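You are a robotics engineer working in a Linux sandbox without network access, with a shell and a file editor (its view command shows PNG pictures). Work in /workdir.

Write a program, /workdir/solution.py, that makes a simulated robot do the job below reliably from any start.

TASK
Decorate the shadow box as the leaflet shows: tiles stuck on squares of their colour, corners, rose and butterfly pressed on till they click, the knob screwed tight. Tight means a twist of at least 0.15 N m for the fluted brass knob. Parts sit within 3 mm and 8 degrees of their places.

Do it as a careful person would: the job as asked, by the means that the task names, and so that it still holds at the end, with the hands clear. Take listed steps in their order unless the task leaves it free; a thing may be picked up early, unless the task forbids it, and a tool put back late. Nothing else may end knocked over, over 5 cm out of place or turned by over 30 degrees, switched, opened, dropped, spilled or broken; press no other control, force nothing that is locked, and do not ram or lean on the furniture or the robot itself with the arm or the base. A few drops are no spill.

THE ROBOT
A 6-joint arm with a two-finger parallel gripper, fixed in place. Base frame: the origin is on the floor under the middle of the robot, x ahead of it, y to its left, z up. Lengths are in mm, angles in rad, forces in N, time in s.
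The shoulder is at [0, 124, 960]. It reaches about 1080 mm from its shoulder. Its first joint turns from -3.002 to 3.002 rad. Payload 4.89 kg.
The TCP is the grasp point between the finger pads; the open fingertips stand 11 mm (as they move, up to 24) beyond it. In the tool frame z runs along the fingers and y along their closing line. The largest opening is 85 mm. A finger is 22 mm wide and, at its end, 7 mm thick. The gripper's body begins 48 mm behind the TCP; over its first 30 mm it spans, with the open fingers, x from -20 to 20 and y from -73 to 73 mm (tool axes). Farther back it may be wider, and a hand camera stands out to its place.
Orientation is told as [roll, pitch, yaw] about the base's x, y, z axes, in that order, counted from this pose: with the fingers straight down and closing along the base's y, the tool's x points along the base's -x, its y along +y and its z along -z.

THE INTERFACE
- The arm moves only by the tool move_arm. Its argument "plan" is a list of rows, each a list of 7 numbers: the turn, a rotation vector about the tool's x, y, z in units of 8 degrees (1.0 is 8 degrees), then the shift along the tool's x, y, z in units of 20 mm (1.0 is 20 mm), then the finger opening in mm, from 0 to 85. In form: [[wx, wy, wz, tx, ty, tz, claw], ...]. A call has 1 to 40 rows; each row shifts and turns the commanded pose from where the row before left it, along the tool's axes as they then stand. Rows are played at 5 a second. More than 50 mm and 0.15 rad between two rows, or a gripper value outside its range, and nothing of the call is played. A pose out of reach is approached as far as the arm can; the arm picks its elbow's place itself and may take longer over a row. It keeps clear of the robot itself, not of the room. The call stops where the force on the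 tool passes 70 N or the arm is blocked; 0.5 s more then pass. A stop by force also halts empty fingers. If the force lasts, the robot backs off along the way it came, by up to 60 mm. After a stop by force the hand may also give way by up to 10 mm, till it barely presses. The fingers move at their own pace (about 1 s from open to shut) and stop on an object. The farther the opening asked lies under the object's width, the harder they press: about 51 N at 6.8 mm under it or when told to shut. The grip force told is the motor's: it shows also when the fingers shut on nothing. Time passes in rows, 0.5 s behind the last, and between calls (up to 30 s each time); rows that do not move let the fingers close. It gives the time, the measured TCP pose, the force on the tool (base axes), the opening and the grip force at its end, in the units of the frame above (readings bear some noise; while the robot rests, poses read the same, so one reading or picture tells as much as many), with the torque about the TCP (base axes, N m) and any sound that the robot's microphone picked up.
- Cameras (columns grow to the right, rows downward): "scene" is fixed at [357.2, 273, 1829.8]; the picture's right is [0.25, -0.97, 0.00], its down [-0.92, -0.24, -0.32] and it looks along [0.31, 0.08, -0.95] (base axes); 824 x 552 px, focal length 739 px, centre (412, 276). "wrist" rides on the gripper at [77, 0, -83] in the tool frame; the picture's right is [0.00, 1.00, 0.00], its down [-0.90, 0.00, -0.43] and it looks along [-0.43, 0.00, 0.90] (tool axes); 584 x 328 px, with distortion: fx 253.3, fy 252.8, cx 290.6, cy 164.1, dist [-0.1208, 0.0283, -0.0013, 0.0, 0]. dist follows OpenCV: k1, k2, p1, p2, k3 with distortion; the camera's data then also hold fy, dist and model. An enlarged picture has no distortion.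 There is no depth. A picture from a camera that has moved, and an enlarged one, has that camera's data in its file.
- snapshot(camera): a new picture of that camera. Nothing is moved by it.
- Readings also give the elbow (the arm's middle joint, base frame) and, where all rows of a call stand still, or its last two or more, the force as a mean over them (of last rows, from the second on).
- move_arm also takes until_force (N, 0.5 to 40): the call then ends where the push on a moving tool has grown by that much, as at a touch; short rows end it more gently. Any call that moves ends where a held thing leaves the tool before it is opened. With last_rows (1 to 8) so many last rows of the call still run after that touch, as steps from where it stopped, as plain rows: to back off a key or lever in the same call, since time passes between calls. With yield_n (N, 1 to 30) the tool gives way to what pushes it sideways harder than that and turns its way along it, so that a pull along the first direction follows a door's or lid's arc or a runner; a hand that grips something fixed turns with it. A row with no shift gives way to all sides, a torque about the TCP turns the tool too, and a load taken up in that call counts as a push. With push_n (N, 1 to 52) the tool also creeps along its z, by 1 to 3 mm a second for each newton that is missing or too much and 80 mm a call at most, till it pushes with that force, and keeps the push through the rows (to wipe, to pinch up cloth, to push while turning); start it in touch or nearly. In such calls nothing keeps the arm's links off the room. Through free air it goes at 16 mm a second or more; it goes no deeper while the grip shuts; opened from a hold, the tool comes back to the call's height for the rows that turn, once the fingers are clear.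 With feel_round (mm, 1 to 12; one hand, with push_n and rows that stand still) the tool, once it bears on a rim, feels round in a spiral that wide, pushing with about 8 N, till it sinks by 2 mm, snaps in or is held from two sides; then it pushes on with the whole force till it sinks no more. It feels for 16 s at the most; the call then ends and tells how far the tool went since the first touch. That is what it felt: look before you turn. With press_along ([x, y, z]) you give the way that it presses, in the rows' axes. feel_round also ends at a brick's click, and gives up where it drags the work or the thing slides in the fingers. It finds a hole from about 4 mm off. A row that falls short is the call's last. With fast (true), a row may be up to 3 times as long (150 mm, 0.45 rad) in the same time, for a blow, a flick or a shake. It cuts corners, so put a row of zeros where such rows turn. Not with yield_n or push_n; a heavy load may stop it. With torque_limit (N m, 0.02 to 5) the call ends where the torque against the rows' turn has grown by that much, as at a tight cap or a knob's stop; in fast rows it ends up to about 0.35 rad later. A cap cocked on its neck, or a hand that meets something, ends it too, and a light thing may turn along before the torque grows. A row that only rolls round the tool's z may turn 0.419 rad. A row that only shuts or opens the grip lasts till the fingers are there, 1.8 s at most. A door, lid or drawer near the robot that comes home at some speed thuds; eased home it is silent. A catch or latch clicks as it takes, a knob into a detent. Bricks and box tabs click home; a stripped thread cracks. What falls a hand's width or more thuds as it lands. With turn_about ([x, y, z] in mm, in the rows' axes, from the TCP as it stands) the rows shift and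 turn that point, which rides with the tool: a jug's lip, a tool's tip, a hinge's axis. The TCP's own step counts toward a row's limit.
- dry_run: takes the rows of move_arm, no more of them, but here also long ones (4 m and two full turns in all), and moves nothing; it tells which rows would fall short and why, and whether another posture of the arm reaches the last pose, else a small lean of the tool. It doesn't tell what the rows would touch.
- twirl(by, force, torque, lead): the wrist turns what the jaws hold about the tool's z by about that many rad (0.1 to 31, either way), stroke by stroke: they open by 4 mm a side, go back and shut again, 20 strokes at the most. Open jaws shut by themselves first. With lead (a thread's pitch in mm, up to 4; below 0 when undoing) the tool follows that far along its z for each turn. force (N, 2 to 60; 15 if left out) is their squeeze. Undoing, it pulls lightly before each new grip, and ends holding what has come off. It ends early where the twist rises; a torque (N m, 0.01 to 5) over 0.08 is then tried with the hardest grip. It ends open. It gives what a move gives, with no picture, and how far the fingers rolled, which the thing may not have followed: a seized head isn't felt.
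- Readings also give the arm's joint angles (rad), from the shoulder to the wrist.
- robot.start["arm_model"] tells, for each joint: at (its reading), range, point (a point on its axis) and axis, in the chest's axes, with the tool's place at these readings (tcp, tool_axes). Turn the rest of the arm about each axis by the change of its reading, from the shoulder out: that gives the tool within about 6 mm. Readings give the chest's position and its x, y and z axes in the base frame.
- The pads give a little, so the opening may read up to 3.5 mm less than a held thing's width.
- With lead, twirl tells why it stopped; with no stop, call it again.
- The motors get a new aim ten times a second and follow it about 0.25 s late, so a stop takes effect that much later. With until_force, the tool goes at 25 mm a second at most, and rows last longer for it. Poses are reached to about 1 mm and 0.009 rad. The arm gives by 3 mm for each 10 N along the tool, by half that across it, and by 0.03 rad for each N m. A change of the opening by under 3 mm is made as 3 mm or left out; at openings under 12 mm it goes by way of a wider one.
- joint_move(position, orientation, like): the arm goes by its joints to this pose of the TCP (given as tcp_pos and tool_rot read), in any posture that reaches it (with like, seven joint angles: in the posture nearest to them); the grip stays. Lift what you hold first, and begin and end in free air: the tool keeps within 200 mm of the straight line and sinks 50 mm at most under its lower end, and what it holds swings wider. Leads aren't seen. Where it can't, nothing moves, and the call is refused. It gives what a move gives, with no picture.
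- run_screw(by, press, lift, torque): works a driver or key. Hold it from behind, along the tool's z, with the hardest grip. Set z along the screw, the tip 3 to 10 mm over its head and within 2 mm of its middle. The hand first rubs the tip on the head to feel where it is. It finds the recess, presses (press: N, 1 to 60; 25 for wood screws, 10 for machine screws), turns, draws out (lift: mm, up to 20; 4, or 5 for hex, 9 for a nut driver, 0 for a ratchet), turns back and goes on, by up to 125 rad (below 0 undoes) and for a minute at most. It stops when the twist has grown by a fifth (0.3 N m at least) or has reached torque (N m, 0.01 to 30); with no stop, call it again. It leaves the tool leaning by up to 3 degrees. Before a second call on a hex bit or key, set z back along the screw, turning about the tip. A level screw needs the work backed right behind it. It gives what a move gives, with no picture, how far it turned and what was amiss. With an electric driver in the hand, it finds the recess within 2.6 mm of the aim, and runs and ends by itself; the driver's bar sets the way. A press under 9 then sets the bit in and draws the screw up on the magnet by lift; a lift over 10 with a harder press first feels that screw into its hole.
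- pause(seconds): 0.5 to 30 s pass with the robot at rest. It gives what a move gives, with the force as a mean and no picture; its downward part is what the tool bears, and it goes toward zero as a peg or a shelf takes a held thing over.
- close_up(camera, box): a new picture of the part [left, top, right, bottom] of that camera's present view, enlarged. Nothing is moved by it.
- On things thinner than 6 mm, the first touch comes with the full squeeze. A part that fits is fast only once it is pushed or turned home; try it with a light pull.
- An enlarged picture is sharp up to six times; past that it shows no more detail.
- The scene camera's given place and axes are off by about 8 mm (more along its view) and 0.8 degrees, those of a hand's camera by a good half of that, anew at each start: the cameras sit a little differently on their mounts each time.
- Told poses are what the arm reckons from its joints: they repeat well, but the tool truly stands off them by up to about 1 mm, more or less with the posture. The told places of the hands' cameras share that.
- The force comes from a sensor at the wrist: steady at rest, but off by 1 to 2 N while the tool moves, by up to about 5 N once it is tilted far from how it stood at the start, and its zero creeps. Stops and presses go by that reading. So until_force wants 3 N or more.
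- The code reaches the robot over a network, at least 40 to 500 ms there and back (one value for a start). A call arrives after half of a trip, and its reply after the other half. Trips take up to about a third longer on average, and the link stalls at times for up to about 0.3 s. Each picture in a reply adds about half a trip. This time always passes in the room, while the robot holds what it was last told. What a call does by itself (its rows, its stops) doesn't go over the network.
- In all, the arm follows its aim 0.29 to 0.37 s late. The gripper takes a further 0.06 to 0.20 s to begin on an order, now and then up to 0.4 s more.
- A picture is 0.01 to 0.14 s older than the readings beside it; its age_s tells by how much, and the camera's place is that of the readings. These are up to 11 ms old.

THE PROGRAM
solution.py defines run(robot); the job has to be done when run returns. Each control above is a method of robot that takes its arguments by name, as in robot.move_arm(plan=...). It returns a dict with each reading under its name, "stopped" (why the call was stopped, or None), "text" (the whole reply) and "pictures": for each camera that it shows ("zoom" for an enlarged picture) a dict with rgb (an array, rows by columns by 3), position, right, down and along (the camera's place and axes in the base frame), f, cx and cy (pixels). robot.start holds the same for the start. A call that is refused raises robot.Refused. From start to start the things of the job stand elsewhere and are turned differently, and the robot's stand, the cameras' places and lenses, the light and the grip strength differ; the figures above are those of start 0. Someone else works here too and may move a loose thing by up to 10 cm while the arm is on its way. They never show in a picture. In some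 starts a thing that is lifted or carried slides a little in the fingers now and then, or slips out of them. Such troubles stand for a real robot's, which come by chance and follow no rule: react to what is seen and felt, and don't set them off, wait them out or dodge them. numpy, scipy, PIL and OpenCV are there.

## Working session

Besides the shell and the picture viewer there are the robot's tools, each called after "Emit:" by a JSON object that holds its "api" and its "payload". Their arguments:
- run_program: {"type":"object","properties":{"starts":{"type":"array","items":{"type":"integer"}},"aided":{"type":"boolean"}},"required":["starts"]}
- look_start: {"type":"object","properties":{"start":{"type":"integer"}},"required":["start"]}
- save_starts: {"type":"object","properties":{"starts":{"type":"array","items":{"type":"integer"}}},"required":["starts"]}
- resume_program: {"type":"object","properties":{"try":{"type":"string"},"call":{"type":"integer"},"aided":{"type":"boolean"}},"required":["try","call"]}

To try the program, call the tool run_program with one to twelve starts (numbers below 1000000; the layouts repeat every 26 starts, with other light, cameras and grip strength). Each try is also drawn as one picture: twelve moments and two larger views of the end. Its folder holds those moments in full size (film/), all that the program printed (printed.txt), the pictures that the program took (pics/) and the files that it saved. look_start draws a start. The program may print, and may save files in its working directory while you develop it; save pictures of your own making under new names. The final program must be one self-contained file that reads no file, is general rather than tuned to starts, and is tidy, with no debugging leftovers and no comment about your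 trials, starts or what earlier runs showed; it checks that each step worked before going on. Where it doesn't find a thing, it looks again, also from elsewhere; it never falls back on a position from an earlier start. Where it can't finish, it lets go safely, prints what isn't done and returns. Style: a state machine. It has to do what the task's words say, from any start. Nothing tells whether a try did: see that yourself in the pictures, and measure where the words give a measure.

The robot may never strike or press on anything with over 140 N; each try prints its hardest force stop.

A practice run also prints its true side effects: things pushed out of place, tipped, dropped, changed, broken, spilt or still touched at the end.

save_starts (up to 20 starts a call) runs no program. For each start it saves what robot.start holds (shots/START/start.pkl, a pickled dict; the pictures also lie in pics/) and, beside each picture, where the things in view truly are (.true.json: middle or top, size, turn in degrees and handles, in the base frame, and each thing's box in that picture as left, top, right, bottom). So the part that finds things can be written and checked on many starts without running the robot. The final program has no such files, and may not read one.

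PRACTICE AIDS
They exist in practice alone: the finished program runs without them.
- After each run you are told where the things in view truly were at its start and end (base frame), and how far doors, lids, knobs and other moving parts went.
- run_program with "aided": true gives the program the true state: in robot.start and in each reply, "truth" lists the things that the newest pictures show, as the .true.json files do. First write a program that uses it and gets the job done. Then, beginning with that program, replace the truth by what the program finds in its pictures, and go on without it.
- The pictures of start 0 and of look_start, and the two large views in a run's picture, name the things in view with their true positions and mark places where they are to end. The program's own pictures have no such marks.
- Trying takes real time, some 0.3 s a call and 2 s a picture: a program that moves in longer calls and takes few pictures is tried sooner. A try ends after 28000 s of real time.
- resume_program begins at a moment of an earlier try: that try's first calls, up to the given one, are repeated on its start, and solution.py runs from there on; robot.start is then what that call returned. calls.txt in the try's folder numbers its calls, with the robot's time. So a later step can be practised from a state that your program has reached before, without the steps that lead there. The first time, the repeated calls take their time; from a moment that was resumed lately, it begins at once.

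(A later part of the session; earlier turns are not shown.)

```bash
cd /workdir; ls; ls src dev runs; wc -l src/*.py; cat runs/011_start1/log.txt | tail -60
```

```text
dev
pics
runs
shots
solution.py
src
start0
tmp
dev:
ba.py
base.py
boxm.py
collect.py
e1.py
hook.py
lib.py
mont.py
ov.py
pk.py
sub.py
t1.py
t2.py
t3.py
t4.py
t5.py
t6.py
v1.py
v2.py
v3.py

runs:
002_start1
004_start0
005_start0
006_start0
007_start26
007_start28
008_start105
008_start108
008_start110
008_start115
008_start117
008_start119
008_start128
009_start52
009_start54
009_start61
009_start63
009_start65
009_start73
010_start1
011_start1

src:
10_geometry.py
20_kit.py
30_arm.py
40_pictures.py
50_finding.py
60_fitting.py
65_poses.py
70_terrain.py
75_planning.py
80_eyes.py
85_hand.py
90_job.py
   92 src/10_geometry.py
  144 src/20_kit.py
  179 src/30_arm.py
   97 src/40_pictures.py
  139 src/50_finding.py
  102 src/60_fitting.py
   62 src/65_poses.py
  117 src/70_terrain.py
  190 src/75_planning.py
  189 src/80_eyes.py
  138 src/85_hand.py
  179 src/90_job.py
 1628 total
  FIND_BOX #0 
   boards 0.49 [661.31 -41.06 738.  ] -0.4
   calibrate 6 [ 3.04  0.94 -4.74] [610.09 -33.96 765.35] yaw 98.43 rms 0.18
   boards 0.76 [639.2  234.6  737.35] -0.4
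   boards 0.77 [ 642.85 -325.44  737.35] 0.1
  SURVEY #17 
   survey #19 rose(-62,424)0.87 butt(52,424)0.83 knob(-8,223)0.83 corn(-119,408)0.78 corn(-106,342)0.71 corn(-19,295)0.70 corn(54,289)0.63
   survey #21 knob(-7,223)0.88 rose(-62,424)0.87 keyh(131,289)0.86 butt(54,423)0.86 corn(-119,408)0.78 corn(-106,342)0.71 corn(-19,295)0.70 corn(53,288)0.70
   survey #23 pink(85,-331)0.93 knob(-7,223)0.88 rose(-62,424)0.87 keyh(131,289)0.86 butt(54,423)0.86 pink(102,-381)0.85 corn(-119,408)0.78 teal(10,-361)0.77 corn(-106,342)0.71 corn(-19,295)0.70 corn(53,288)0.70 teal(105,-274)0.47 teal(178,-248)0.46
   survey #25 pink(-125,-186)0.91 teal(28,-197)0.89 knob(-7,223)0.88 rose(-62,424)0.87 keyh(131,289)0.86 butt(54,423)0.86 pink(102,-381)0.85 teal(107,-273)0.83 teal(12,-361)0.83 corn(-119,408)0.78 corn(-106,342)0.71 pink(87,-331)0.71 corn(-19,295)0.70 teal(-84,-174)0.70 corn(53,288)0.70 pink(-146,-297)0.52 teal(178,-248)0.46
PICK #25 pink tile
   locate[0] #29 pink tile agree 0.86 [ 517.3 -233.3  738.6] tilt 0.0 | truth d [ 0.32  0.74 -0.03] yaw -89.6 tilt 0
  !! pick KeyError(139940652834752) w 85.2
Traceback (most recent call last):
  File "solution.py", line 1694, in run
    try: job.run()
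         ~~~~~~~^^
  File "solution.py", line 1492, in run
    state = getattr(self, state.name.lower())()
  File "solution.py", line 1681, in g
    try: return f(s)
                ~^^^
  File "solution.py", line 1549, in pick
    self.eyes.locate(part, (0, 1.6, -1.6, 2.8)[self.trouble_with(part)])
    ~~~~~~~~~~~~~~~~^^^^^^^^^^^^^^^^^^^^^^^^^^^^^^^^^^^^^^^^^^^^^^^^^^^^
  File "solution.py", line 1262, in locate
    pose, agreement = resting_pose(kind, views, part.pose, self.bench.ground())
                      ~~~~~~~~~~~~^^^^^^^^^^^^^^^^^^^^^^^^^^^^^^^^^^^^^^^^^^^^^
  File "solution.py", line 1652, in g
    r=f(*a,**k); after(r,*a,**k); return r
                 ~~~~~^^^^^^^^^^
  File "solution.py", line 1668, in _rest
    _FITS.append(dict(shape=_NAMES[id(kind.face)],kind=kind.name,pics=[_pk(v.picture) for v in views],guess=guess,pose=r[0],agree=r[1],truth=t,colours=kind.colours))
                            ~~~~~~^^^^^^^^^^^^^^^
KeyError: 139940652834752

real 85.19995212554932
```

```bash
cd /workdir; cat src/10_geometry.py src/20_kit.py src/30_arm.py
```

```text
from dataclasses import dataclass
from enum import Enum, auto
from functools import lru_cache
from itertools import product

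import cv2
import numpy as np
from scipy import ndimage
from scipy.optimize import least_squares
from scipy.spatial import cKDTree
from scipy.spatial.transform import Rotation

UP = np.array([0.0, 0.0, 1.0])


class Setback(Exception):
    """A step did not work out; the state machine decides what to do next."""


# ---------------------------------------------------------------- geometry

def unit(v):
    v = np.asarray(v, float)
    return v / np.maximum(np.linalg.norm(v, axis=-1, keepdims=True), 1e-12)


def wrap(angle, period=2 * np.pi):
    return (angle + period / 2) % period - period / 2


def heading(angle):
    return np.array([np.cos(angle), np.sin(angle), 0.0])


def rotation(vector):
    return cv2.Rodrigues(np.asarray(vector, float))[0]


def rotation_vector(matrix):
    return Rotation.from_matrix(matrix).as_rotvec()


def angle_between(a, b):
    return float(np.arccos(np.clip(unit(a) @ unit(b), -1, 1)))


def swing(a, b):
    """The smallest rotation that takes direction a to direction b."""
    return rotation(unit(np.cross(a, b)) * angle_between(a, b))


def frame(origin=(0, 0, 0), axes=None, yaw=0.0):
    pose = np.eye(4)
    pose[:3, :3] = rotation(UP * yaw) if axes is None else axes
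    pose[:3, 3] = origin
    return pose


def inverse(pose):
    return frame(-pose[:3, :3].T @ pose[:3, 3], pose[:3, :3].T)


def apply(pose, points):
    return np.asarray(points, float) @ pose[:3, :3].T + pose[:3, 3]


def shifted(pose, offset):
    return frame(pose[:3, 3] + offset, pose[:3, :3])


def nudged(pose, step):
    """The pose shifted by step[:3] and turned about its origin by step[3:]."""
    return frame(pose[:3, 3] + step[:3], rotation(step[3:]) @ pose[:3, :3])


def difference(pose, other):
    """The step that nudges other onto pose."""
    return np.r_[pose[:3, 3] - other[:3, 3], rotation_vector(pose[:3, :3] @ other[:3, :3].T)]


def yaw_of(pose):
    return float(np.arctan2(pose[1, 0], pose[0, 0]))


def tilt_of(pose):
    return angle_between(pose[:3, 2], UP)


def grid(*axes):
    return np.stack(np.meshgrid(*axes, indexing="ij"), -1).reshape(-1, len(axes)).astype(float)


# ---------------------------------------------------------------- the kit

def rectangle(half_x, half_y=None):
    return np.array([[1, 1], [-1, 1], [-1, -1], [1, -1]]) * [half_x, half_y or half_x]


def circle(radius, count=36):
    angles = np.arange(count) * 2 * np.pi / count
    return radius * np.c_[np.cos(angles), np.sin(angles)]


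def mirrored(half, signs):
    return np.vstack([half, np.array(half)[::-1] * signs])


def raised(outline, height):
    return np.c_[outline, np.full(len(outline), float(height))]


def prism(outline, bottom, top):
    return np.array([raised(outline, bottom), raised(outline, top)])


def turned(*profile):
    return np.array([raised(circle(radius), height) for radius, height in profile])


def along_edges(starts, ends, spacing):
    """Points along straight edges, and the direction of the edge at each."""
    counts = np.int32(np.ceil(np.linalg.norm(ends - starts, axis=1) / spacing))
    points = [a + (b - a) * (k + 0.5) / n for a, b, n in zip(starts, ends, counts) for k in range(n)]
    return np.reshape(points, (-1, 3)), np.repeat(unit(ends - starts), counts, axis=0)


class Shape:
    """A body made of solids, each a stack of rings. Marks are rings that show within its outline."""

    def __init__(self, *solids, marks=()):
        self.solids = solids
        self.corners = np.vstack([solid.reshape(-1, 3) for solid in solids])
        self.middle = (self.corners.min(0) + self.corners.max(0)) / 2
        self.radius = np.linalg.norm(self.corners - self.middle, axis=1).max()
        self.height = self.corners[:, 2].max()
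        self.widest = max(solids[0][::-1], key=lambda ring: cv2.contourArea(np.float32(ring[:, :2])))
        spacing = self.radius / 50
        pairs = [(s, np.roll(s, 1, axis=1)) for s in solids] + [(s[:-1], s[1:]) for s in solids]
        starts, ends = (np.vstack([pair[k].reshape(-1, 3) for pair in pairs]) for k in (0, 1))
        self.points = along_edges(starts, ends, spacing)[0]
        self.marks = [along_edges(ring, np.roll(ring, 1, axis=0), 2 * spacing) for ring in marks]


@dataclass(frozen=True, eq=False)
class Kind:
    """A kind of part. Its frame has the origin under its middle or its hole, and z up."""

    name: str
    colours: tuple
    shape: Shape
    width: float       # between the pads
    waist: float       # the height at which the pads take it
    floor: float       # the height that the fingertips stay above
    closings: tuple    # the directions, in degrees, along which the fingers may close
    symmetry: int = 1  # how many ways round it may sit
    spots: tuple = (0,)

    @property
    def tile(self):
        return self.shape is TILE_SHAPE

    @property
    def face(self):
        """The shape and the colours by which it is known when it lies on the table."""
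        return (TILE_TOP, (f"{self.colours[0]} top",)) if self.tile else (self.shape, self.colours)

    @property
    def round(self):
        return len(self.closings) > 4


@dataclass(eq=False)
class Part:
    kind: Kind
    pose: np.ndarray
    score: float = 1.0


@dataclass(eq=False)
class Place:
    """Where on the box a part belongs, and at which step of the leaflet."""

    step: int
    kind: Kind
    seat: np.ndarray
    entry: float = 0.0  # how high over its seat the part meets its pin or the stud
    pin: tuple = ()     # where a brass pin stands, seen from the seat
    done: bool = False


BOX_HALF, BOX_OPENING, BOX_HEIGHT, BOX_DEPTH = 127.0, 79.0, 36.0, 30.0
BOARD_HALF, BOARD_APART, BOARD_HEIGHT = (140.0, 100.0), 280.0, 8.0
SQUARES = np.array([(-103, y) for y in range(-60, 61, 30)] + [(x, -103) for x in range(-60, 61, 30)], float)
POST_RADIUS, POST_TOP, STUD_HEIGHT = 11.0, -9.1, 20.0
ANY_WAY = tuple(range(0, 360, 15))

BOX_TOP = Shape(*(prism((rectangle(BOX_HALF, (BOX_HALF - BOX_OPENING) / 2) + (0, (BOX_HALF + BOX_OPENING) / 2))
                        @ rotation(UP * side * np.pi / 2)[:2, :2], -0.1, 0) for side in range(4)))
PIN = Shape(turned((2.5, 0), (2.5, 5), (1.4, 7)))
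TILE_SHAPE = Shape(prism(rectangle(10.8), 0, 8.8))
TILE_TOP = Shape(prism(rectangle(10.7), 8.4, 8.6))
CORNER_SHAPE = Shape(prism([(-16.4, -16.4), (30.4, -16.4), (27.3, -7.7), (16.9, -3.7), (10.3, 10.3),
                            (-3.7, 16.9), (-7.7, 27.3), (-16.4, 30.4)], 0, 2.6),
                     turned((7.5, 2.6), (7.5, 11)), marks=[raised(circle(7.5), 11)])
TRIM_SHAPE = Shape(prism(mirrored(mirrored([(61.8, 0), (53.8, 6.9), (50.8, 12.4), (44, 16.7), (38, 14.8)], (-1, 1)), (1, -1)),
                         0, 6.0))
KNOB_SHAPE = Shape(turned((9, 0), (9, 3), (6.3, 4.5), (6.3, 8.5), (12.2, 13.5), (14.5, 17), (14.7, 25),
                          (12, 28.7), (6, 30.6), (1, 31)))
ROSE_SHAPE = Shape(turned((16.6, 0), (16.9, 7), (14, 10), (9, 13), (3, 15)))
BUTTERFLY_SHAPE = Shape(prism(mirrored([(1.2, 12.4), (2.9, 10), (2.6, 7), (4, 7), (9, 14), (16, 18.7), (23.8, 21.2),
                                        (27.5, 17.5), (28.8, 10.5), (27, 4.7), (24, 0.7), (19, -1.7), (22.5, -6),
                                        (23.8, -12.3), (19.5, -18), (13.2, -20.6), (8.5, -18), (4.3, -12.6),
                                        (2.3, -12.6), (0, -20)], (-1, 1)), 0, 2.5),
                        turned((7, 2.5), (7, 11.7), (3, 13.5)), marks=[raised(circle(7), 11.7)])

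TILES = {colour: Kind(f"{colour} tile", (colour, "dark"), TILE_SHAPE, 22, 5, 1.5, (0, 90, 180, 270), 4)
         for colour in ("pink", "teal")}
CORNER = Kind("corner", ("pewter", "dark"), CORNER_SHAPE, 15, 8, 4.2, ANY_WAY)
TRIM = Kind("keyhole trim", ("brass",), TRIM_SHAPE, 30, 4, 1.3, (90, 270), spots=(0, -12, 12, -24, 24))
KNOB = Kind("knob", ("brass",), KNOB_SHAPE, 29.5, 21, 11, ANY_WAY, 24)
ROSE = Kind("rose", ("purple",), ROSE_SHAPE, 32, 4.5, 1.5, ANY_WAY, 24)
BUTTERFLY = Kind("butterfly", ("copper",), BUTTERFLY_SHAPE, 14, 8, 4.2, ANY_WAY)
KINDS = (TRIM, ROSE, BUTTERFLY, KNOB, *TILES.values(), CORNER)


def leaflet(square_colours):
    """The places on the box, in the order of the leaflet's steps."""
    pegs = [(rotation(UP * yaw) @ (-109, -109, 0), yaw) for yaw in np.arange(4) * np.pi / 2]
    return ([Place(2, TILES[colour], frame((x, y, 0))) for (x, y), colour in zip(SQUARES, square_colours)]
            + [Place(3, CORNER, frame(origin, yaw=yaw), PIN.height, (0, 0, 0)) for origin, yaw in pegs]
            + [Place(4, TRIM, frame((0, 103, 0)), STUD_HEIGHT, (38, 0, 0)),
               Place(5, KNOB, frame((-28, 103, TRIM_SHAPE.height)), STUD_HEIGHT - TRIM_SHAPE.height),
               Place(6, ROSE, frame((-30, -27.3, POST_TOP)), PIN.height, (0, 0, 0)),
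               Place(6, BUTTERFLY, frame((30, 30, POST_TOP)), PIN.height, (0, 0, 0))])


# ---------------------------------------------------------------- the arm

TIP = 24.0
ROW_TURN = np.radians(8)
ROW_SHIFT = 20.0
MAX_ROWS = 40
GIVE = 0.3  # mm for each newton along the tool
MOUNT = frame((76.9, 0, -83), np.array([[0, -0.9028, -0.4301], [1, 0, 0], [0, -0.4301, 0.9028]]))


def tip_length(opening):
    """How far the fingertips stand beyond the TCP."""
    return float(np.interp(opening, [0, 13, 22, 28, 34, 45, 60, 85],
                           [23.8, 24.2, 24.1, 23.8, 23.3, 22.0, 19.1, 10.9]))


class Kinematics:
    """Closed-form posture of the arm, elbow up, from the robot's own arm model."""

    def __init__(self, start):
        model = start["arm_model"]
        points = np.array(model["point"]) + start["chest position"]
        tcp = np.array(model["tcp"]) + start["chest position"]
        side, link, along = (np.array(model["axis"][k]) for k in (1, 5, 6))
        self.base = points[0]
        self.offset = (points[5] - points[0]) @ side
        self.wrist_width = (points[5] - points[4]) @ side
        self.upper, self.fore = (np.linalg.norm(np.cross(points[k + 1] - points[k], side))
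                                 for k in (2, 3))
        self.wrist_link = abs((points[6] - points[5]) @ link)
        self.hand = (tcp - points[5]) @ along
        self.max_roll = model["range"][6][1] - 0.06

    def outward(self, point):
        return unit((np.asarray(point) - self.base) * [1, 1, 0])

    def _wrist(self, tcp, along):
        centre = tcp - self.hand * along
        x, y = centre[:2] - self.base[:2]
        swivel = np.arctan2(y, x) - np.arcsin(min(1.0, self.offset / np.hypot(x, y)))
        side = heading(swivel + np.pi / 2)
        return centre, side, unit(np.cross(along, side))

    def roll(self, pose):
        """The angle of the last joint: 0 with the camera on the robot's side."""
        link = self._wrist(pose[:3, 3], pose[:3, 2])[2]
        return float(np.arctan2(link @ pose[:3, 1], -link @ pose[:3, 0]))

    def pose(self, tcp, along, roll):
        x = rotation(along * roll) @ -self._wrist(tcp, along)[2]
        return frame(tcp, np.column_stack([x, np.cross(along, x), along]))

    def _forearm_end(self, pose):
        centre, side, link = self._wrist(pose[:3, 3], pose[:3, 2])
        knee = centre - self.wrist_link * link
        return centre, knee, side, knee - self.offset * side - self.base

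    def slack(self, pose):
        """How much farther the arm could stretch."""
        return self.upper + self.fore - np.linalg.norm(self._forearm_end(pose)[3])

    def reaches(self, pose, margin=4.0):
        _, _, side, span = self._forearm_end(pose)
        return (self.slack(pose) >= margin and span @ np.cross(side, UP) > 150
                and abs(side @ pose[:3, 2]) < 0.9 and abs(self.roll(pose)) <= self.max_roll)

    def links(self, pose):
        """Points along the wrist and the near half of the forearm."""
        centre, knee, side, span = self._forearm_end(pose)
        end = knee - self.wrist_width * side
        return np.array([centre, centre + 70 * pose[:3, 2], knee, (knee + end) / 2, end,
                         end - 30 * side, end - 100 * unit(span), end - 200 * unit(span)])

    def between(self, start, end, step, turn=0.14):
        """Poses that lead the fingertips straight from start to end within the joints' ranges."""
        tips = [apply(pose, (0, 0, TIP)) for pose in (start, end)]
        rolls = [self.roll(start), self.roll(end)]

        def at(share):
            along = unit(start[:3, 2] * (1 - share) + end[:3, 2] * share)
            tip = tips[0] * (1 - share) + tips[1] * share
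            return self.pose(tip - TIP * along, along, rolls[0] * (1 - share) + rolls[1] * share)

        probes = [at(share) for share in np.linspace(0, 1, 7)]
        steps = np.array([difference(b, a) for a, b in zip(probes, probes[1:])])
        count = 6 * max(np.linalg.norm(steps[:, :3], axis=1).max() / step,
                        np.linalg.norm(steps[:, 3:], axis=1).max() / turn)
        count = max(1, int(np.ceil(count)))
        return [at((k + 1) / count) for k in range(count)]


class Arm:
    """Moves the tool to poses in the base frame and keeps the latest readings."""

    def __init__(self, robot):
        self.robot = robot
        self.kinematics = Kinematics(robot.start)
        self.bias = np.zeros(3)
        self.bias_samples = 0
        self.heard = ""
        self.read(robot.start)
        self.aim = self.pose
        self.claw = min(85.0, self.width)

    def read(self, reply):
        self.reply = reply
        self.width = reply["grip_width"]
        self.force = np.array(reply.get("mean force", reply["ft_force"]))
        self.heard += reply["text"].lower()
        return reply

    @property
    def pose(self):
        axes = Rotation.from_euler("xyz", self.reply["tool_rot"]).as_matrix() @ np.diag([-1, 1, -1])
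        return frame(self.bias + self.reply["tcp_pos"], axes)

    def agree_with(self, pose):
        """Brings the TCP readings into line with the pose that the hand camera's data give."""
        self.bias_samples = min(self.bias_samples + 1, 12)
        change = (pose[:3, 3] - self.pose[:3, 3]) / self.bias_samples
        self.bias = self.bias + change
        self.aim = shifted(self.aim, change)

    def play(self, poses, **options):
        """Plays one row for each pose; tells why the arm stopped early, if it did."""
        for first in range(0, len(poses), MAX_ROWS):
            chain = [self.aim] + poses[first:first + MAX_ROWS]
            steps = [inverse(a) @ b for a, b in zip(chain, chain[1:])]
            rows = [np.r_[rotation_vector(s[:3, :3]) / ROW_TURN, s[:3, 3] / ROW_SHIFT, self.claw]
                    for s in steps]
            stopped = self.read(self.robot.move_arm(plan=np.round(rows, 6).tolist(), **options))["stopped"]
            self.aim = chain[-1]
            if stopped or "push_n" in options:
                self.aim = self.pose
                return stopped
        return None

    def move(self, *waypoints, step=42.0):
        """Goes through free air and comes to rest at the last waypoint."""
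        poses = []
        for start, end in zip((self.aim,) + waypoints, waypoints):
            poses += self.kinematics.between(start, end, step)
        stopped = self.play(poses + [poses[-1]] * 2)
        error = difference(self.pose, self.aim)
        if stopped or np.linalg.norm(error[:3]) > 8 or np.linalg.norm(error[3:]) > 0.06:
            self.aim = self.pose
            raise Setback(f"the arm did not get there ({stopped or 'it fell short'})")
        self.aim = nudged(self.aim, error * 0.5)

    def settle(self, pose, tolerance=0.25):
        """Goes to a pose nearby and trims away what the joints' friction leaves over."""
        for _ in range(5):
            self.move(pose, step=10.0)
            if np.linalg.norm((apply(self.pose, (0, 0, TIP)) - apply(pose, (0, 0, TIP)))[:2]) < tolerance:
                break

    def feel(self, offset, force, step=1.0):
        """Shifts the tool slowly till it meets this force; tells whether it did."""
        count = max(1, int(np.ceil(np.linalg.norm(offset) / step)))
        poses = [shifted(self.aim, offset * (k + 1) / count) for k in range(count)]
        return bool(self.play(poses, until_force=force))

    def bear(self, force, zero):
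        """Leans down on something fixed with this force (or pulls, below 0), as the springy arm allows."""
        for _ in range(8):
            missing = force - (self.force[2] - zero)
            if abs(missing) < 0.8 + 0.08 * abs(force):
                break
            pose = shifted(self.aim, -UP * np.clip(0.9 * GIVE * missing, -12, 3))
            self.play(self.kinematics.between(self.aim, pose, 2.0) + [pose] * 2)

    def rest(self, rows=2, **options):
        return self.play([self.aim] * rows, **options)

    def grip(self, opening):
        self.claw = float(np.clip(opening, 0, 85))
        self.rest()
```

```bash
cd /workdir; cat src/40_pictures.py src/50_finding.py src/60_fitting.py src/65_poses.py
```

```text
# ---------------------------------------------------------------- pictures

class Picture:
    """A picture without distortion, and the pose of the camera that took it."""

    def __init__(self, data, correction=np.eye(4), white=(1, 1, 1)):
        u, _, v = np.linalg.svd(np.column_stack([data["right"], data["down"], data["along"]]))
        self.told = frame(data["position"], u @ v)
        self.pose = self.told @ correction
        self.f = data["f"]
        self.centre = np.array([data["cx"], data["cy"]])
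        self.rgb = np.asarray(data["rgb"], np.float32) / np.float32(white)
        self.hidden = np.zeros(self.rgb.shape[:2], np.uint8)

    @property
    def tool(self):
        return self.told @ inverse(MOUNT)

    def project(self, points):
        local = apply(inverse(self.pose), points)
        return self.f * local[..., :2] / np.maximum(local[..., 2:], 1.0) + self.centre

    def rays(self, pixels):
        flat = (np.asarray(pixels, float) - self.centre) / self.f
        return unit(np.concatenate([flat, np.ones_like(flat[..., :1])], -1)) @ self.pose[:3, :3].T

    def at_height(self, pixels, height):
        rays = self.rays(pixels)
        return self.pose[:3, 3] + rays * (height - self.pose[2, 3]) / rays[..., 2:]

    def scale_at(self, point):
        """Pixels for each millimetre."""
        return self.f / apply(inverse(self.pose), point)[2]

    def shows(self, pixels, margin=0):
        size = np.array(self.rgb.shape[1::-1])
        return np.all((pixels >= margin) & (pixels <= size - 1 - margin), axis=-1)

    def hide(self, points):
        """Marks what lies behind a convex body as not to be relied on."""
        pixels = np.int32(np.clip(self.project(points), -9999, 9999))
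        cv2.fillConvexPoly(self.hidden, cv2.convexHull(pixels), 1)

    def clear(self, pixels):
        column, row = np.int32(np.clip(pixels, 0, np.array(self.hidden.shape[::-1]) - 1)).T
        return self.shows(pixels, 4) & (self.hidden[row, column].T == 0)

    def plan_view(self, image, plane, half, cell):
        """An image of this picture laid on a plane (rows along its x); zero where it is hidden."""
        ticks = np.arange(-round(half / cell), round(half / cell) + 1) * cell
        pixels = self.project(apply(plane, grid(ticks, ticks, [0]))).reshape(len(ticks), -1, 2)
        smooth = blur(image, 0.4 * cell * abs(self.scale_at(plane[:3, 3])))
        return sample(smooth, pixels) * self.clear(pixels)


def blur(image, sigma):
    return cv2.GaussianBlur(image, (0, 0), float(np.clip(sigma, 0.3, 30)))


def sample(image, pixels):
    pixels = np.clip(pixels, -9999, 9999).astype(np.float32)
    return cv2.remap(image, pixels[..., 0], pixels[..., 1], cv2.INTER_LINEAR,
                     borderMode=cv2.BORDER_REPLICATE)


class HandCamera:
    def __init__(self, robot, arm):
        self.robot = robot
        self.arm = arm
        self.lens = robot.start["pictures"]["wrist"]
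        self.correction = np.eye(4)
        self.white = np.ones(3)

    def look(self, point, radius):
        """An enlarged picture that holds a ball of this radius round the point."""
        lens = self.lens
        size = np.array(lens["rgb"].shape[1::-1], float)
        local = apply(inverse(self.arm.pose @ MOUNT @ self.correction), point)
        flat = local[:2] / local[2]
        r2 = flat @ flat
        middle = [lens["cx"], lens["cy"]] + lens["f"] * flat * (
            1 + lens["dist"][0] * r2 + lens["dist"][1] * r2 * r2)
        half = size / size[1] * np.clip(lens["f"] * radius / local[2], size[1] / 12, size[1] / 2)
        middle = np.clip(middle, half, size - half)
        box = np.clip(np.r_[middle - half, middle + half], 0, np.r_[size, size])
        reply = self.robot.close_up(camera="wrist", box=box.tolist())
        picture = Picture(reply["pictures"]["zoom"], self.correction, self.white)
        self.arm.agree_with(picture.tool)
        inner, tip = self.arm.width / 2 - 0.7, tip_length(self.arm.width) + 1
        pad = grid([-12, 12], [inner, inner + 10], [tip, tip - 40])
        back = grid([-12, 12], [inner + 16], [tip - 20])
        link = grid([-18, 18], [inner + 5, inner + 30], [tip - 36, -50])
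        for body, side in product((np.vstack([pad, back]), link), (-1, 1)):
            picture.hide(apply(picture.tool, body * [1, side, 1]))
        return picture


# ---------------------------------------------------------------- finding things

def ramp(value, zero, one):
    return np.clip((value - zero) / (one - zero), 0, 1)


def chroma(rgb, sigma=0.8):
    """How much redder and how much bluer than green each pixel is, as logarithms."""
    logs = np.log(blur(rgb, sigma) + 3)
    return logs[..., 0] - logs[..., 1], logs[..., 2] - logs[..., 1]


def tile_score(picture, tint, top_only):
    """A tile's colour without thin printed lines, or else without its darker sides, which mirror the ground."""
    if not top_only:
        return cv2.morphologyEx(tint, cv2.MORPH_OPEN, cv2.getStructuringElement(cv2.MORPH_ELLIPSE, (15, 15)))
    light = blur(picture.rgb.max(2), 0.8)
    typical = np.average(light, weights=tint ** 4 * light ** 2 + 1e-6)
    return tint * np.minimum(light / typical, 1.05) ** 2


def colour_score(picture, colour):
    """For each pixel, how much it looks like this material."""
    red, blue = chroma(picture.rgb)
    if colour.startswith("teal"):
        tint = ramp(-red, 0.12, 0.26) * ramp(blue - 0.3 * red, -0.05, 0.03)
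        return tile_score(picture, tint, colour.endswith("top"))
    if colour.startswith("pink"):
        tint = ramp(red, 0.06, 0.16) * ramp(blue + 0.45 * red, -0.04, 0.06) * ramp(red - blue, -0.05, 0.05)
        return tile_score(picture, tint, colour.endswith("top"))
    if colour == "purple":
        return ramp(blue - np.maximum(red, 0), 0.08, 0.26)
    if colour == "copper":
        return ramp(red + 0.5 * blue, 0.14, 0.26) * ramp(-blue, 0.05, 0.2)
    if colour == "brass":
        return ramp(-blue - 1.9 * red, 0.0, 0.2) * ramp(-blue, 0.28, 0.48) * ramp(red, -0.02, 0.06)
    if colour == "pewter":
        return ramp(abs(red + blue - 0.06), 0.12, 0.05) * ramp(abs(red - blue), 0.4, 0.15)
    if colour == "wood":
        return ramp(red, 0.06, 0.18) * ramp(-blue, 0.08, 0.22)
    if colour == "white":
        return ramp(picture.rgb[..., 2] / np.percentile(picture.rgb[..., 2], 99), 0.6, 0.85)
    return {"light": 1, "dark": -1}[colour] * np.log(blur(picture.rgb.mean(2), 0.8) + 10)


def match(plan, plane, cell, outlines, rim, yaws, count=1, apart=20.0):
    """Places where a plan view is high inside the outlines and low just round them, best first."""
    reach = int((max(np.linalg.norm(o, axis=1).max() for o in outlines) + rim) / cell) + 2
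    best = np.full(plan.shape, -np.inf, np.float32)
    best_yaw = np.zeros(plan.shape, np.float32)
    for yaw in yaws:
        inside = np.zeros((2 * reach + 1,) * 2, np.uint8)
        polygons = [(o @ rotation(UP * yaw)[:2, :2].T / cell + reach)[:, ::-1] for o in outlines]
        cv2.fillPoly(inside, [np.int32(np.round(o * 16)) for o in polygons], 1, shift=4)
        around = (inside == 0) & (ndimage.distance_transform_edt(inside == 0) <= rim / cell)
        kernel = np.float32(inside / inside.sum() - around / around.sum())
        value = cv2.filter2D(np.float32(plan), -1, kernel, borderType=cv2.BORDER_CONSTANT)
        best_yaw[value > best] = yaw
        best = np.maximum(best, value)
    found = []
    for _ in range(count):
        row, column = np.unravel_index(np.argmax(best), best.shape)
        place = np.r_[(np.array([row, column]) - plan.shape[0] // 2) * cell, 0]
        found.append((float(best[row, column]), plane @ frame(place, yaw=best_yaw[row, column])))
        cv2.circle(best, (int(column), int(row)), int(apart / cell), -1.0, -1)
    return found


def find_frame(picture, plane, half, yaws):
    """The box's white square frame, near a plane at the height of its top."""
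    plan = picture.plan_view(colour_score(picture, "white"), plane, half, 4.0)
    return match(plan, plane, 4.0, [rectangle(BOX_HALF), rectangle(BOX_OPENING)], 14, yaws)[0]


def find_boards(picture, plane, half, cell, yaws, sides=(-1, 1)):
    """The boards on the wooden top; plane lies midway between them, its x away from the robot."""
    plan = picture.plan_view(-colour_score(picture, "wood"), plane, half, cell)
    outlines = [rectangle(*BOARD_HALF) + (0, side * BOARD_APART) for side in sides]
    return match(plan, plane, cell, outlines, 10, yaws)[0]


def find_dots(picture, centre):
    """The dots in the box's printed squares: their numbers, pixels and colours."""
    cell, half = 0.5, 260
    plane = frame(centre)
    red = picture.plan_view(chroma(picture.rgb)[0], plane, half, cell)
    light = picture.plan_view(picture.rgb[..., :2].mean(2), plane, half, cell)
    blob = np.log((blur(light, 5 / cell) + 5) / (blur(light, 2 / cell) + 5))
    peaks = np.argwhere((blob == cv2.dilate(blob, np.ones((25, 25)))) & (blob > 0.1) & (abs(red) > 0.2))
    peaks = peaks[np.all((peaks > 20) & (peaks < len(light) - 20), axis=1)]
    peaks = peaks[np.argsort(-(blob * abs(red))[tuple(peaks.T)])[:60]]
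    spots, pattern = peaks @ [cell, 1j * cell], SQUARES @ [1, 1j]
    best = (0, [], [])
    for i, j in np.argwhere(abs(abs(spots[:, None] - spots) / 60 - 1) < 0.25):
        for first in (0, 2, 5, 7):
            similarity = (spots[j] - spots[i]) / (pattern[first + 2] - pattern[first])
            misses = abs((spots[i] + (pattern - pattern[first]) * similarity)[:, None] - spots)
            hits = np.flatnonzero(misses.min(1) < 3.5)
            best = max(best, (len(hits) - misses.min(1)[hits].mean() / 4, hits, misses.argmin(1)[hits]),
                       key=lambda option: option[0])
    if len(best[1]) < 8:
        return []
    dots = []
    offsets = grid(np.arange(-9, 9.1, 0.3), np.arange(-9, 9.1, 0.3), [0])
    radius = np.linalg.norm(offsets, axis=1)
    for number, peak in zip(best[1], peaks[best[2]]):
        point = centre + np.r_[peak * cell - half, 0]
        for _ in range(3):
            patch = sample(picture.rgb, picture.project(point + offsets)[None])[0, :, :2].mean(1)
            paper, ink = np.median(patch[(radius > 6.5) & (radius < 9)]), np.median(patch[radius < 2])
            weight = ramp((paper - patch) / max(paper - ink, 1), 0.2, 0.8) * (radius < 6.5) + 1e-9
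            point = point + weight @ offsets / weight.sum()
        if patch[(radius > 6.5) & (radius < 8)].min() > (paper + ink) / 2:
            dots.append((number, picture.project(point), "pink" if red[tuple(peak)] > 0 else "teal"))
    return dots


def calibrate(views, height):
    """The hand camera's true seat and the box's pose, from pictures of the dots."""
    squares = np.c_[SQUARES, np.zeros(len(SQUARES))]
    seen = [(picture, squares[[d[0] for d in dots]], np.array([d[1] for d in dots]))
            for picture, dots in views]
    picture, model, pixels = seen[0]
    spots, pattern = picture.at_height(pixels, height)[:, :2] @ [1, 1j], model[:, :2] @ [1, 1j]
    similarity, middle = np.linalg.lstsq(np.c_[pattern, np.ones(len(model))], spots, rcond=None)[0]

    def misses(x):
        box = frame(x[6:9], yaw=x[9])
        parts = [x[:3] / 6 * 0.3, x[3:6] / 0.01 * 0.3]
        for picture, model, pixels in seen:
            picture.pose = picture.told @ nudged(np.eye(4), x[:6])
            parts.append((picture.project(apply(box, model)) - pixels).ravel())
        return np.concatenate(parts)

    guess = np.r_[np.zeros(6), middle.real, middle.imag, height, np.angle(similarity)]
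    x = least_squares(misses, guess, x_scale="jac").x
    return nudged(np.eye(4), x[:6]), frame(x[6:9], yaw=x[9]), float(np.sqrt(np.mean(misses(x)[6:] ** 2)))


# ---------------------------------------------------------------- measuring poses

def silhouette(shape, project, size):
    """The mask of a shape whose points the given function takes to pixels."""
    mask = np.zeros(size, np.uint8)
    for solid in shape.solids:
        rings = np.int32(np.clip(project(solid), -9999, 9999) * 16)
        for ring in rings:
            cv2.fillPoly(mask, [ring], 1, shift=4)
        beside = np.roll(rings, 1, axis=1)
        for wall in np.stack([rings[:-1], rings[1:], beside[1:], beside[:-1]], 2).reshape(-1, 4, 2):
            cv2.fillConvexPoly(mask, wall, 1, shift=4)
    return mask


class View:
    """A picture made ready for fitting an outline; the second colour serves where the first shows no edge."""

    def __init__(self, picture, colours):
        self.picture = picture
        self.scores = [np.float32(colour_score(picture, colour)) for colour in colours]
        self.sharp = blur(picture.rgb, 0.7)

    def mask(self, shape, pose):
        return silhouette(shape, lambda points: self.picture.project(apply(pose, points)), self.sharp.shape[:2])

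    def outline(self, shape, pose):
        """Points of the shape that lie on its outline, with the outward direction in the picture."""
        mask = self.mask(shape, pose)
        contours = cv2.findContours(mask, cv2.RETR_LIST, cv2.CHAIN_APPROX_NONE)[0]
        rim = np.vstack(contours or [np.zeros((0, 1, 2), int)])[::3, 0]
        rim = rim[self.picture.clear(rim)]
        slope = np.gradient(blur(np.float32(mask), 2))
        normals = -unit(np.stack([s[rim[:, 1], rim[:, 0]] for s in slope[::-1]], 1))
        pixels = self.picture.project(apply(pose, shape.points))
        near = cKDTree(pixels).query(rim + normals, k=3)[1]
        outermost = np.einsum("nkd,nd->nk", pixels[near], normals).argmax(1)
        return shape.points[near[np.arange(len(rim)), outermost]], normals

    def edges(self, shape, pose, width):
        """Where the picture has the shape's edges: points, normals, pixels and weights."""
        picture = self.picture
        scale = picture.scale_at(apply(pose, shape.middle))
        points, normals = self.outline(shape, pose)
        outer = len(points)
        fine = width < 0.7
        for ring, tangents in shape.marks if fine else ():
            way = unit(picture.project(apply(pose, ring + tangents)) - picture.project(apply(pose, ring)))
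            points, normals = np.vstack([points, ring]), np.vstack([normals, way[:, ::-1] * [1, -1]])
        pixels = picture.project(apply(pose, points))
        if not outer:
            return points, normals, pixels, np.zeros(len(points))
        spread = max(width * scale, 1.2)
        steps = np.linspace(-3, 3, 37) * spread
        lines = pixels[:, None] + normals[:, None] * steps[:, None]
        steps = (steps[1:] + steps[:-1]) / 2
        window = np.exp(-0.5 * (steps / spread) ** 2)
        fall, weights = 0, np.zeros(len(points))
        for score in self.scores:
            profiles = sample(blur(score, max(0.3 * spread, 1.0)), lines)
            fall = fall + np.maximum(-np.diff(profiles, axis=1), 0) * (1 - weights[:, None])
            weights = ramp(fall @ window, 0.03, 0.3)
        if fine:
            contrast = np.linalg.norm(np.diff(sample(self.sharp, lines), axis=1), axis=2)
            fall[outer:], weights[outer:] = 1, ramp(contrast[outer:] @ window, 8, 40)
            fall = fall * contrast
        strength = fall ** 2 * window + 1e-12
        offsets = strength @ steps / strength.sum(1)
        return points, normals / scale, pixels + normals * offsets[:, None], weights * picture.clear(pixels)

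    def agreement(self, shape, pose):
        """The share of the shape's visible outline that the picture bears out."""
        points, normals, pixels, weights = self.edges(shape, pose, 0.65)
        expected = self.picture.project(apply(pose, points))
        misses = abs(np.sum((pixels - expected) * normals, axis=1))
        return float(weights @ ramp(misses, 1.1, 0.5) / max(self.picture.clear(expected).sum(), 15))


def fit(shape, views, pose, freedom, reach=3.0, expected=None):
    """The pose that lays the shape's outline on the pictures, and how well it then agrees.

    Each row of freedom is a step (shift and turn, in base axes) by which the pose may well be off;
    reach is how far from the first guess edges are looked for.
    """
    expected = pose if expected is None else expected
    amounts = np.linalg.lstsq(freedom.T, difference(pose, expected), rcond=None)[0]
    for width in np.r_[np.geomspace(max(reach, 0.8), 0.8, int(2 + 2 * reach)), 0.6, 0.45, 0.35, 0.3]:
        pose = nudged(expected, amounts @ freedom)
        normal, right = np.eye(len(amounts)), -amounts
        for view in views:
            points, normals, pixels, weights = view.edges(shape, pose, width)
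            seen = [np.sum((view.picture.project(apply(nudged(pose, step), points)) - pixels) * normals, 1)
                    for step in np.vstack([np.zeros(6), freedom * 1e-3])]
            slopes = (np.array(seen[1:]) - seen[0]) * 1e3
            weights = weights / (1 + (2 * seen[0] / width) ** 2) / (2 * width) ** 2
            normal = normal + (slopes * weights) @ slopes.T
            right = right - (slopes * weights) @ seen[0]
        amounts = amounts + np.linalg.solve(normal, right)
    pose = nudged(expected, amounts @ freedom)
    return pose, min(view.agreement(shape, pose) for view in views)


def sliding(pose, shift, turn):
    """The freedom to slide in a pose's own xy plane and to turn about its z."""
    x, y, z = pose[:3, :3].T
    return np.array([np.r_[x * shift, 0, 0, 0], np.r_[y * shift, 0, 0, 0], np.r_[0, 0, 0, z * turn]])


def search(picture, kind, ground, half, cell, count, colour=0):
    """Likely poses, with their scores, of parts that lie level about a point on the ground."""
    face, colours = kind.face
    ring = face.widest
    plane = frame(ground + ring[0, 2] * UP)
    plan = picture.plan_view(colour_score(picture, colours[colour]), plane, half, cell)
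    yaws = np.arange(0, 2 * np.pi / kind.symmetry, 4 / kind.shape.radius)
    found = match(plan, plane, cell, [ring[:, :2]], 5, yaws, count, apart=1.3 * kind.shape.radius)
    return [(score, shifted(pose, -ring[0, 2] * UP)) for score, pose in found]


def crossing(eyes, points):
    """The point nearest to all the lines from each eye through its point."""
    across = [np.eye(3) - np.outer(ray, ray) for ray in unit(np.array(points) - eyes)]
    return np.linalg.solve(sum(across), sum(a @ eye for a, eye in zip(across, eyes)))


def keyhole_forward(views, pose):
    """The trim's outline is the same from both ends: this turns its x toward the keyhole."""
    def hollowness(picture, x):
        inner, outer = (sample(picture.rgb[..., 0] - picture.rgb[..., 2], picture.project(
            apply(pose, raised(circle(radius) + (x, 0), TRIM_SHAPE.height)))[None]) for radius in (1.8, 5.2))
        return 1 - np.median(inner) / max(np.median(outer), 1)

    vote = sum(hollowness(view.picture, 38) - hollowness(view.picture, -38) for view in views)
    return pose if vote > 0 else pose @ frame(yaw=np.pi)


def resting_pose(kind, views, guess, ground):
    """How a part lies, from two views of it: level on the ground if that fits, else propped up or fallen."""
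    face = kind.face[0]
    spot = (0, 0, face.widest[0, 2])
    hits = []
    for view in views:
        found = search(view.picture, kind, guess[:3, 3], kind.shape.radius + 35, kind.shape.radius / 30, 3)
        hits.append(max(found, key=lambda hit: hit[0] - np.linalg.norm(hit[1][:3, 3] - guess[:3, 3]) / 80))
    middle = crossing([view.picture.pose[:3, 3] for view in views], [apply(pose, spot) for _, pose in hits])
    axes = max(hits, key=lambda hit: hit[0])[1][:3, :3]
    pose = frame(middle - spot, axes)
    pose, agreement = fit(face, views, pose, np.diag([8, 8, 6, 0, 0, 0.3])[[0, 1, 2, 5]])
    beneath = ground.height(apply(pose, np.vstack([kind.shape.solids[0][0] * share for share in (0.2, 0.7, 1.15)])))
    borne = abs(beneath - pose[2, 3]) < 2.5
    options = [(agreement + (0.25 if borne.all() else 0.08 if borne.any() else -0.05), pose, agreement)]
    if options[0][0] > 1:
        return pose, agreement
    tilts = [0.35 * heading(way) for way in np.arange(5) * 2 * np.pi / 5]
    if kind is KNOB:
        spot = (0, 0, 18)
        tilts += [np.pi / 2 * heading(way) for way in np.arange(12) * np.pi / 6]
    for tilt in tilts:
        pose = frame(middle, rotation(tilt) @ axes) @ frame(np.negative(spot))
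        pose, agreement = fit(face, views, pose, np.diag([8, 8, 6, 0.3, 0.3, 0.3]))
        options.append((agreement, pose, agreement))
    return max(options, key=lambda option: option[0])[1:]
```

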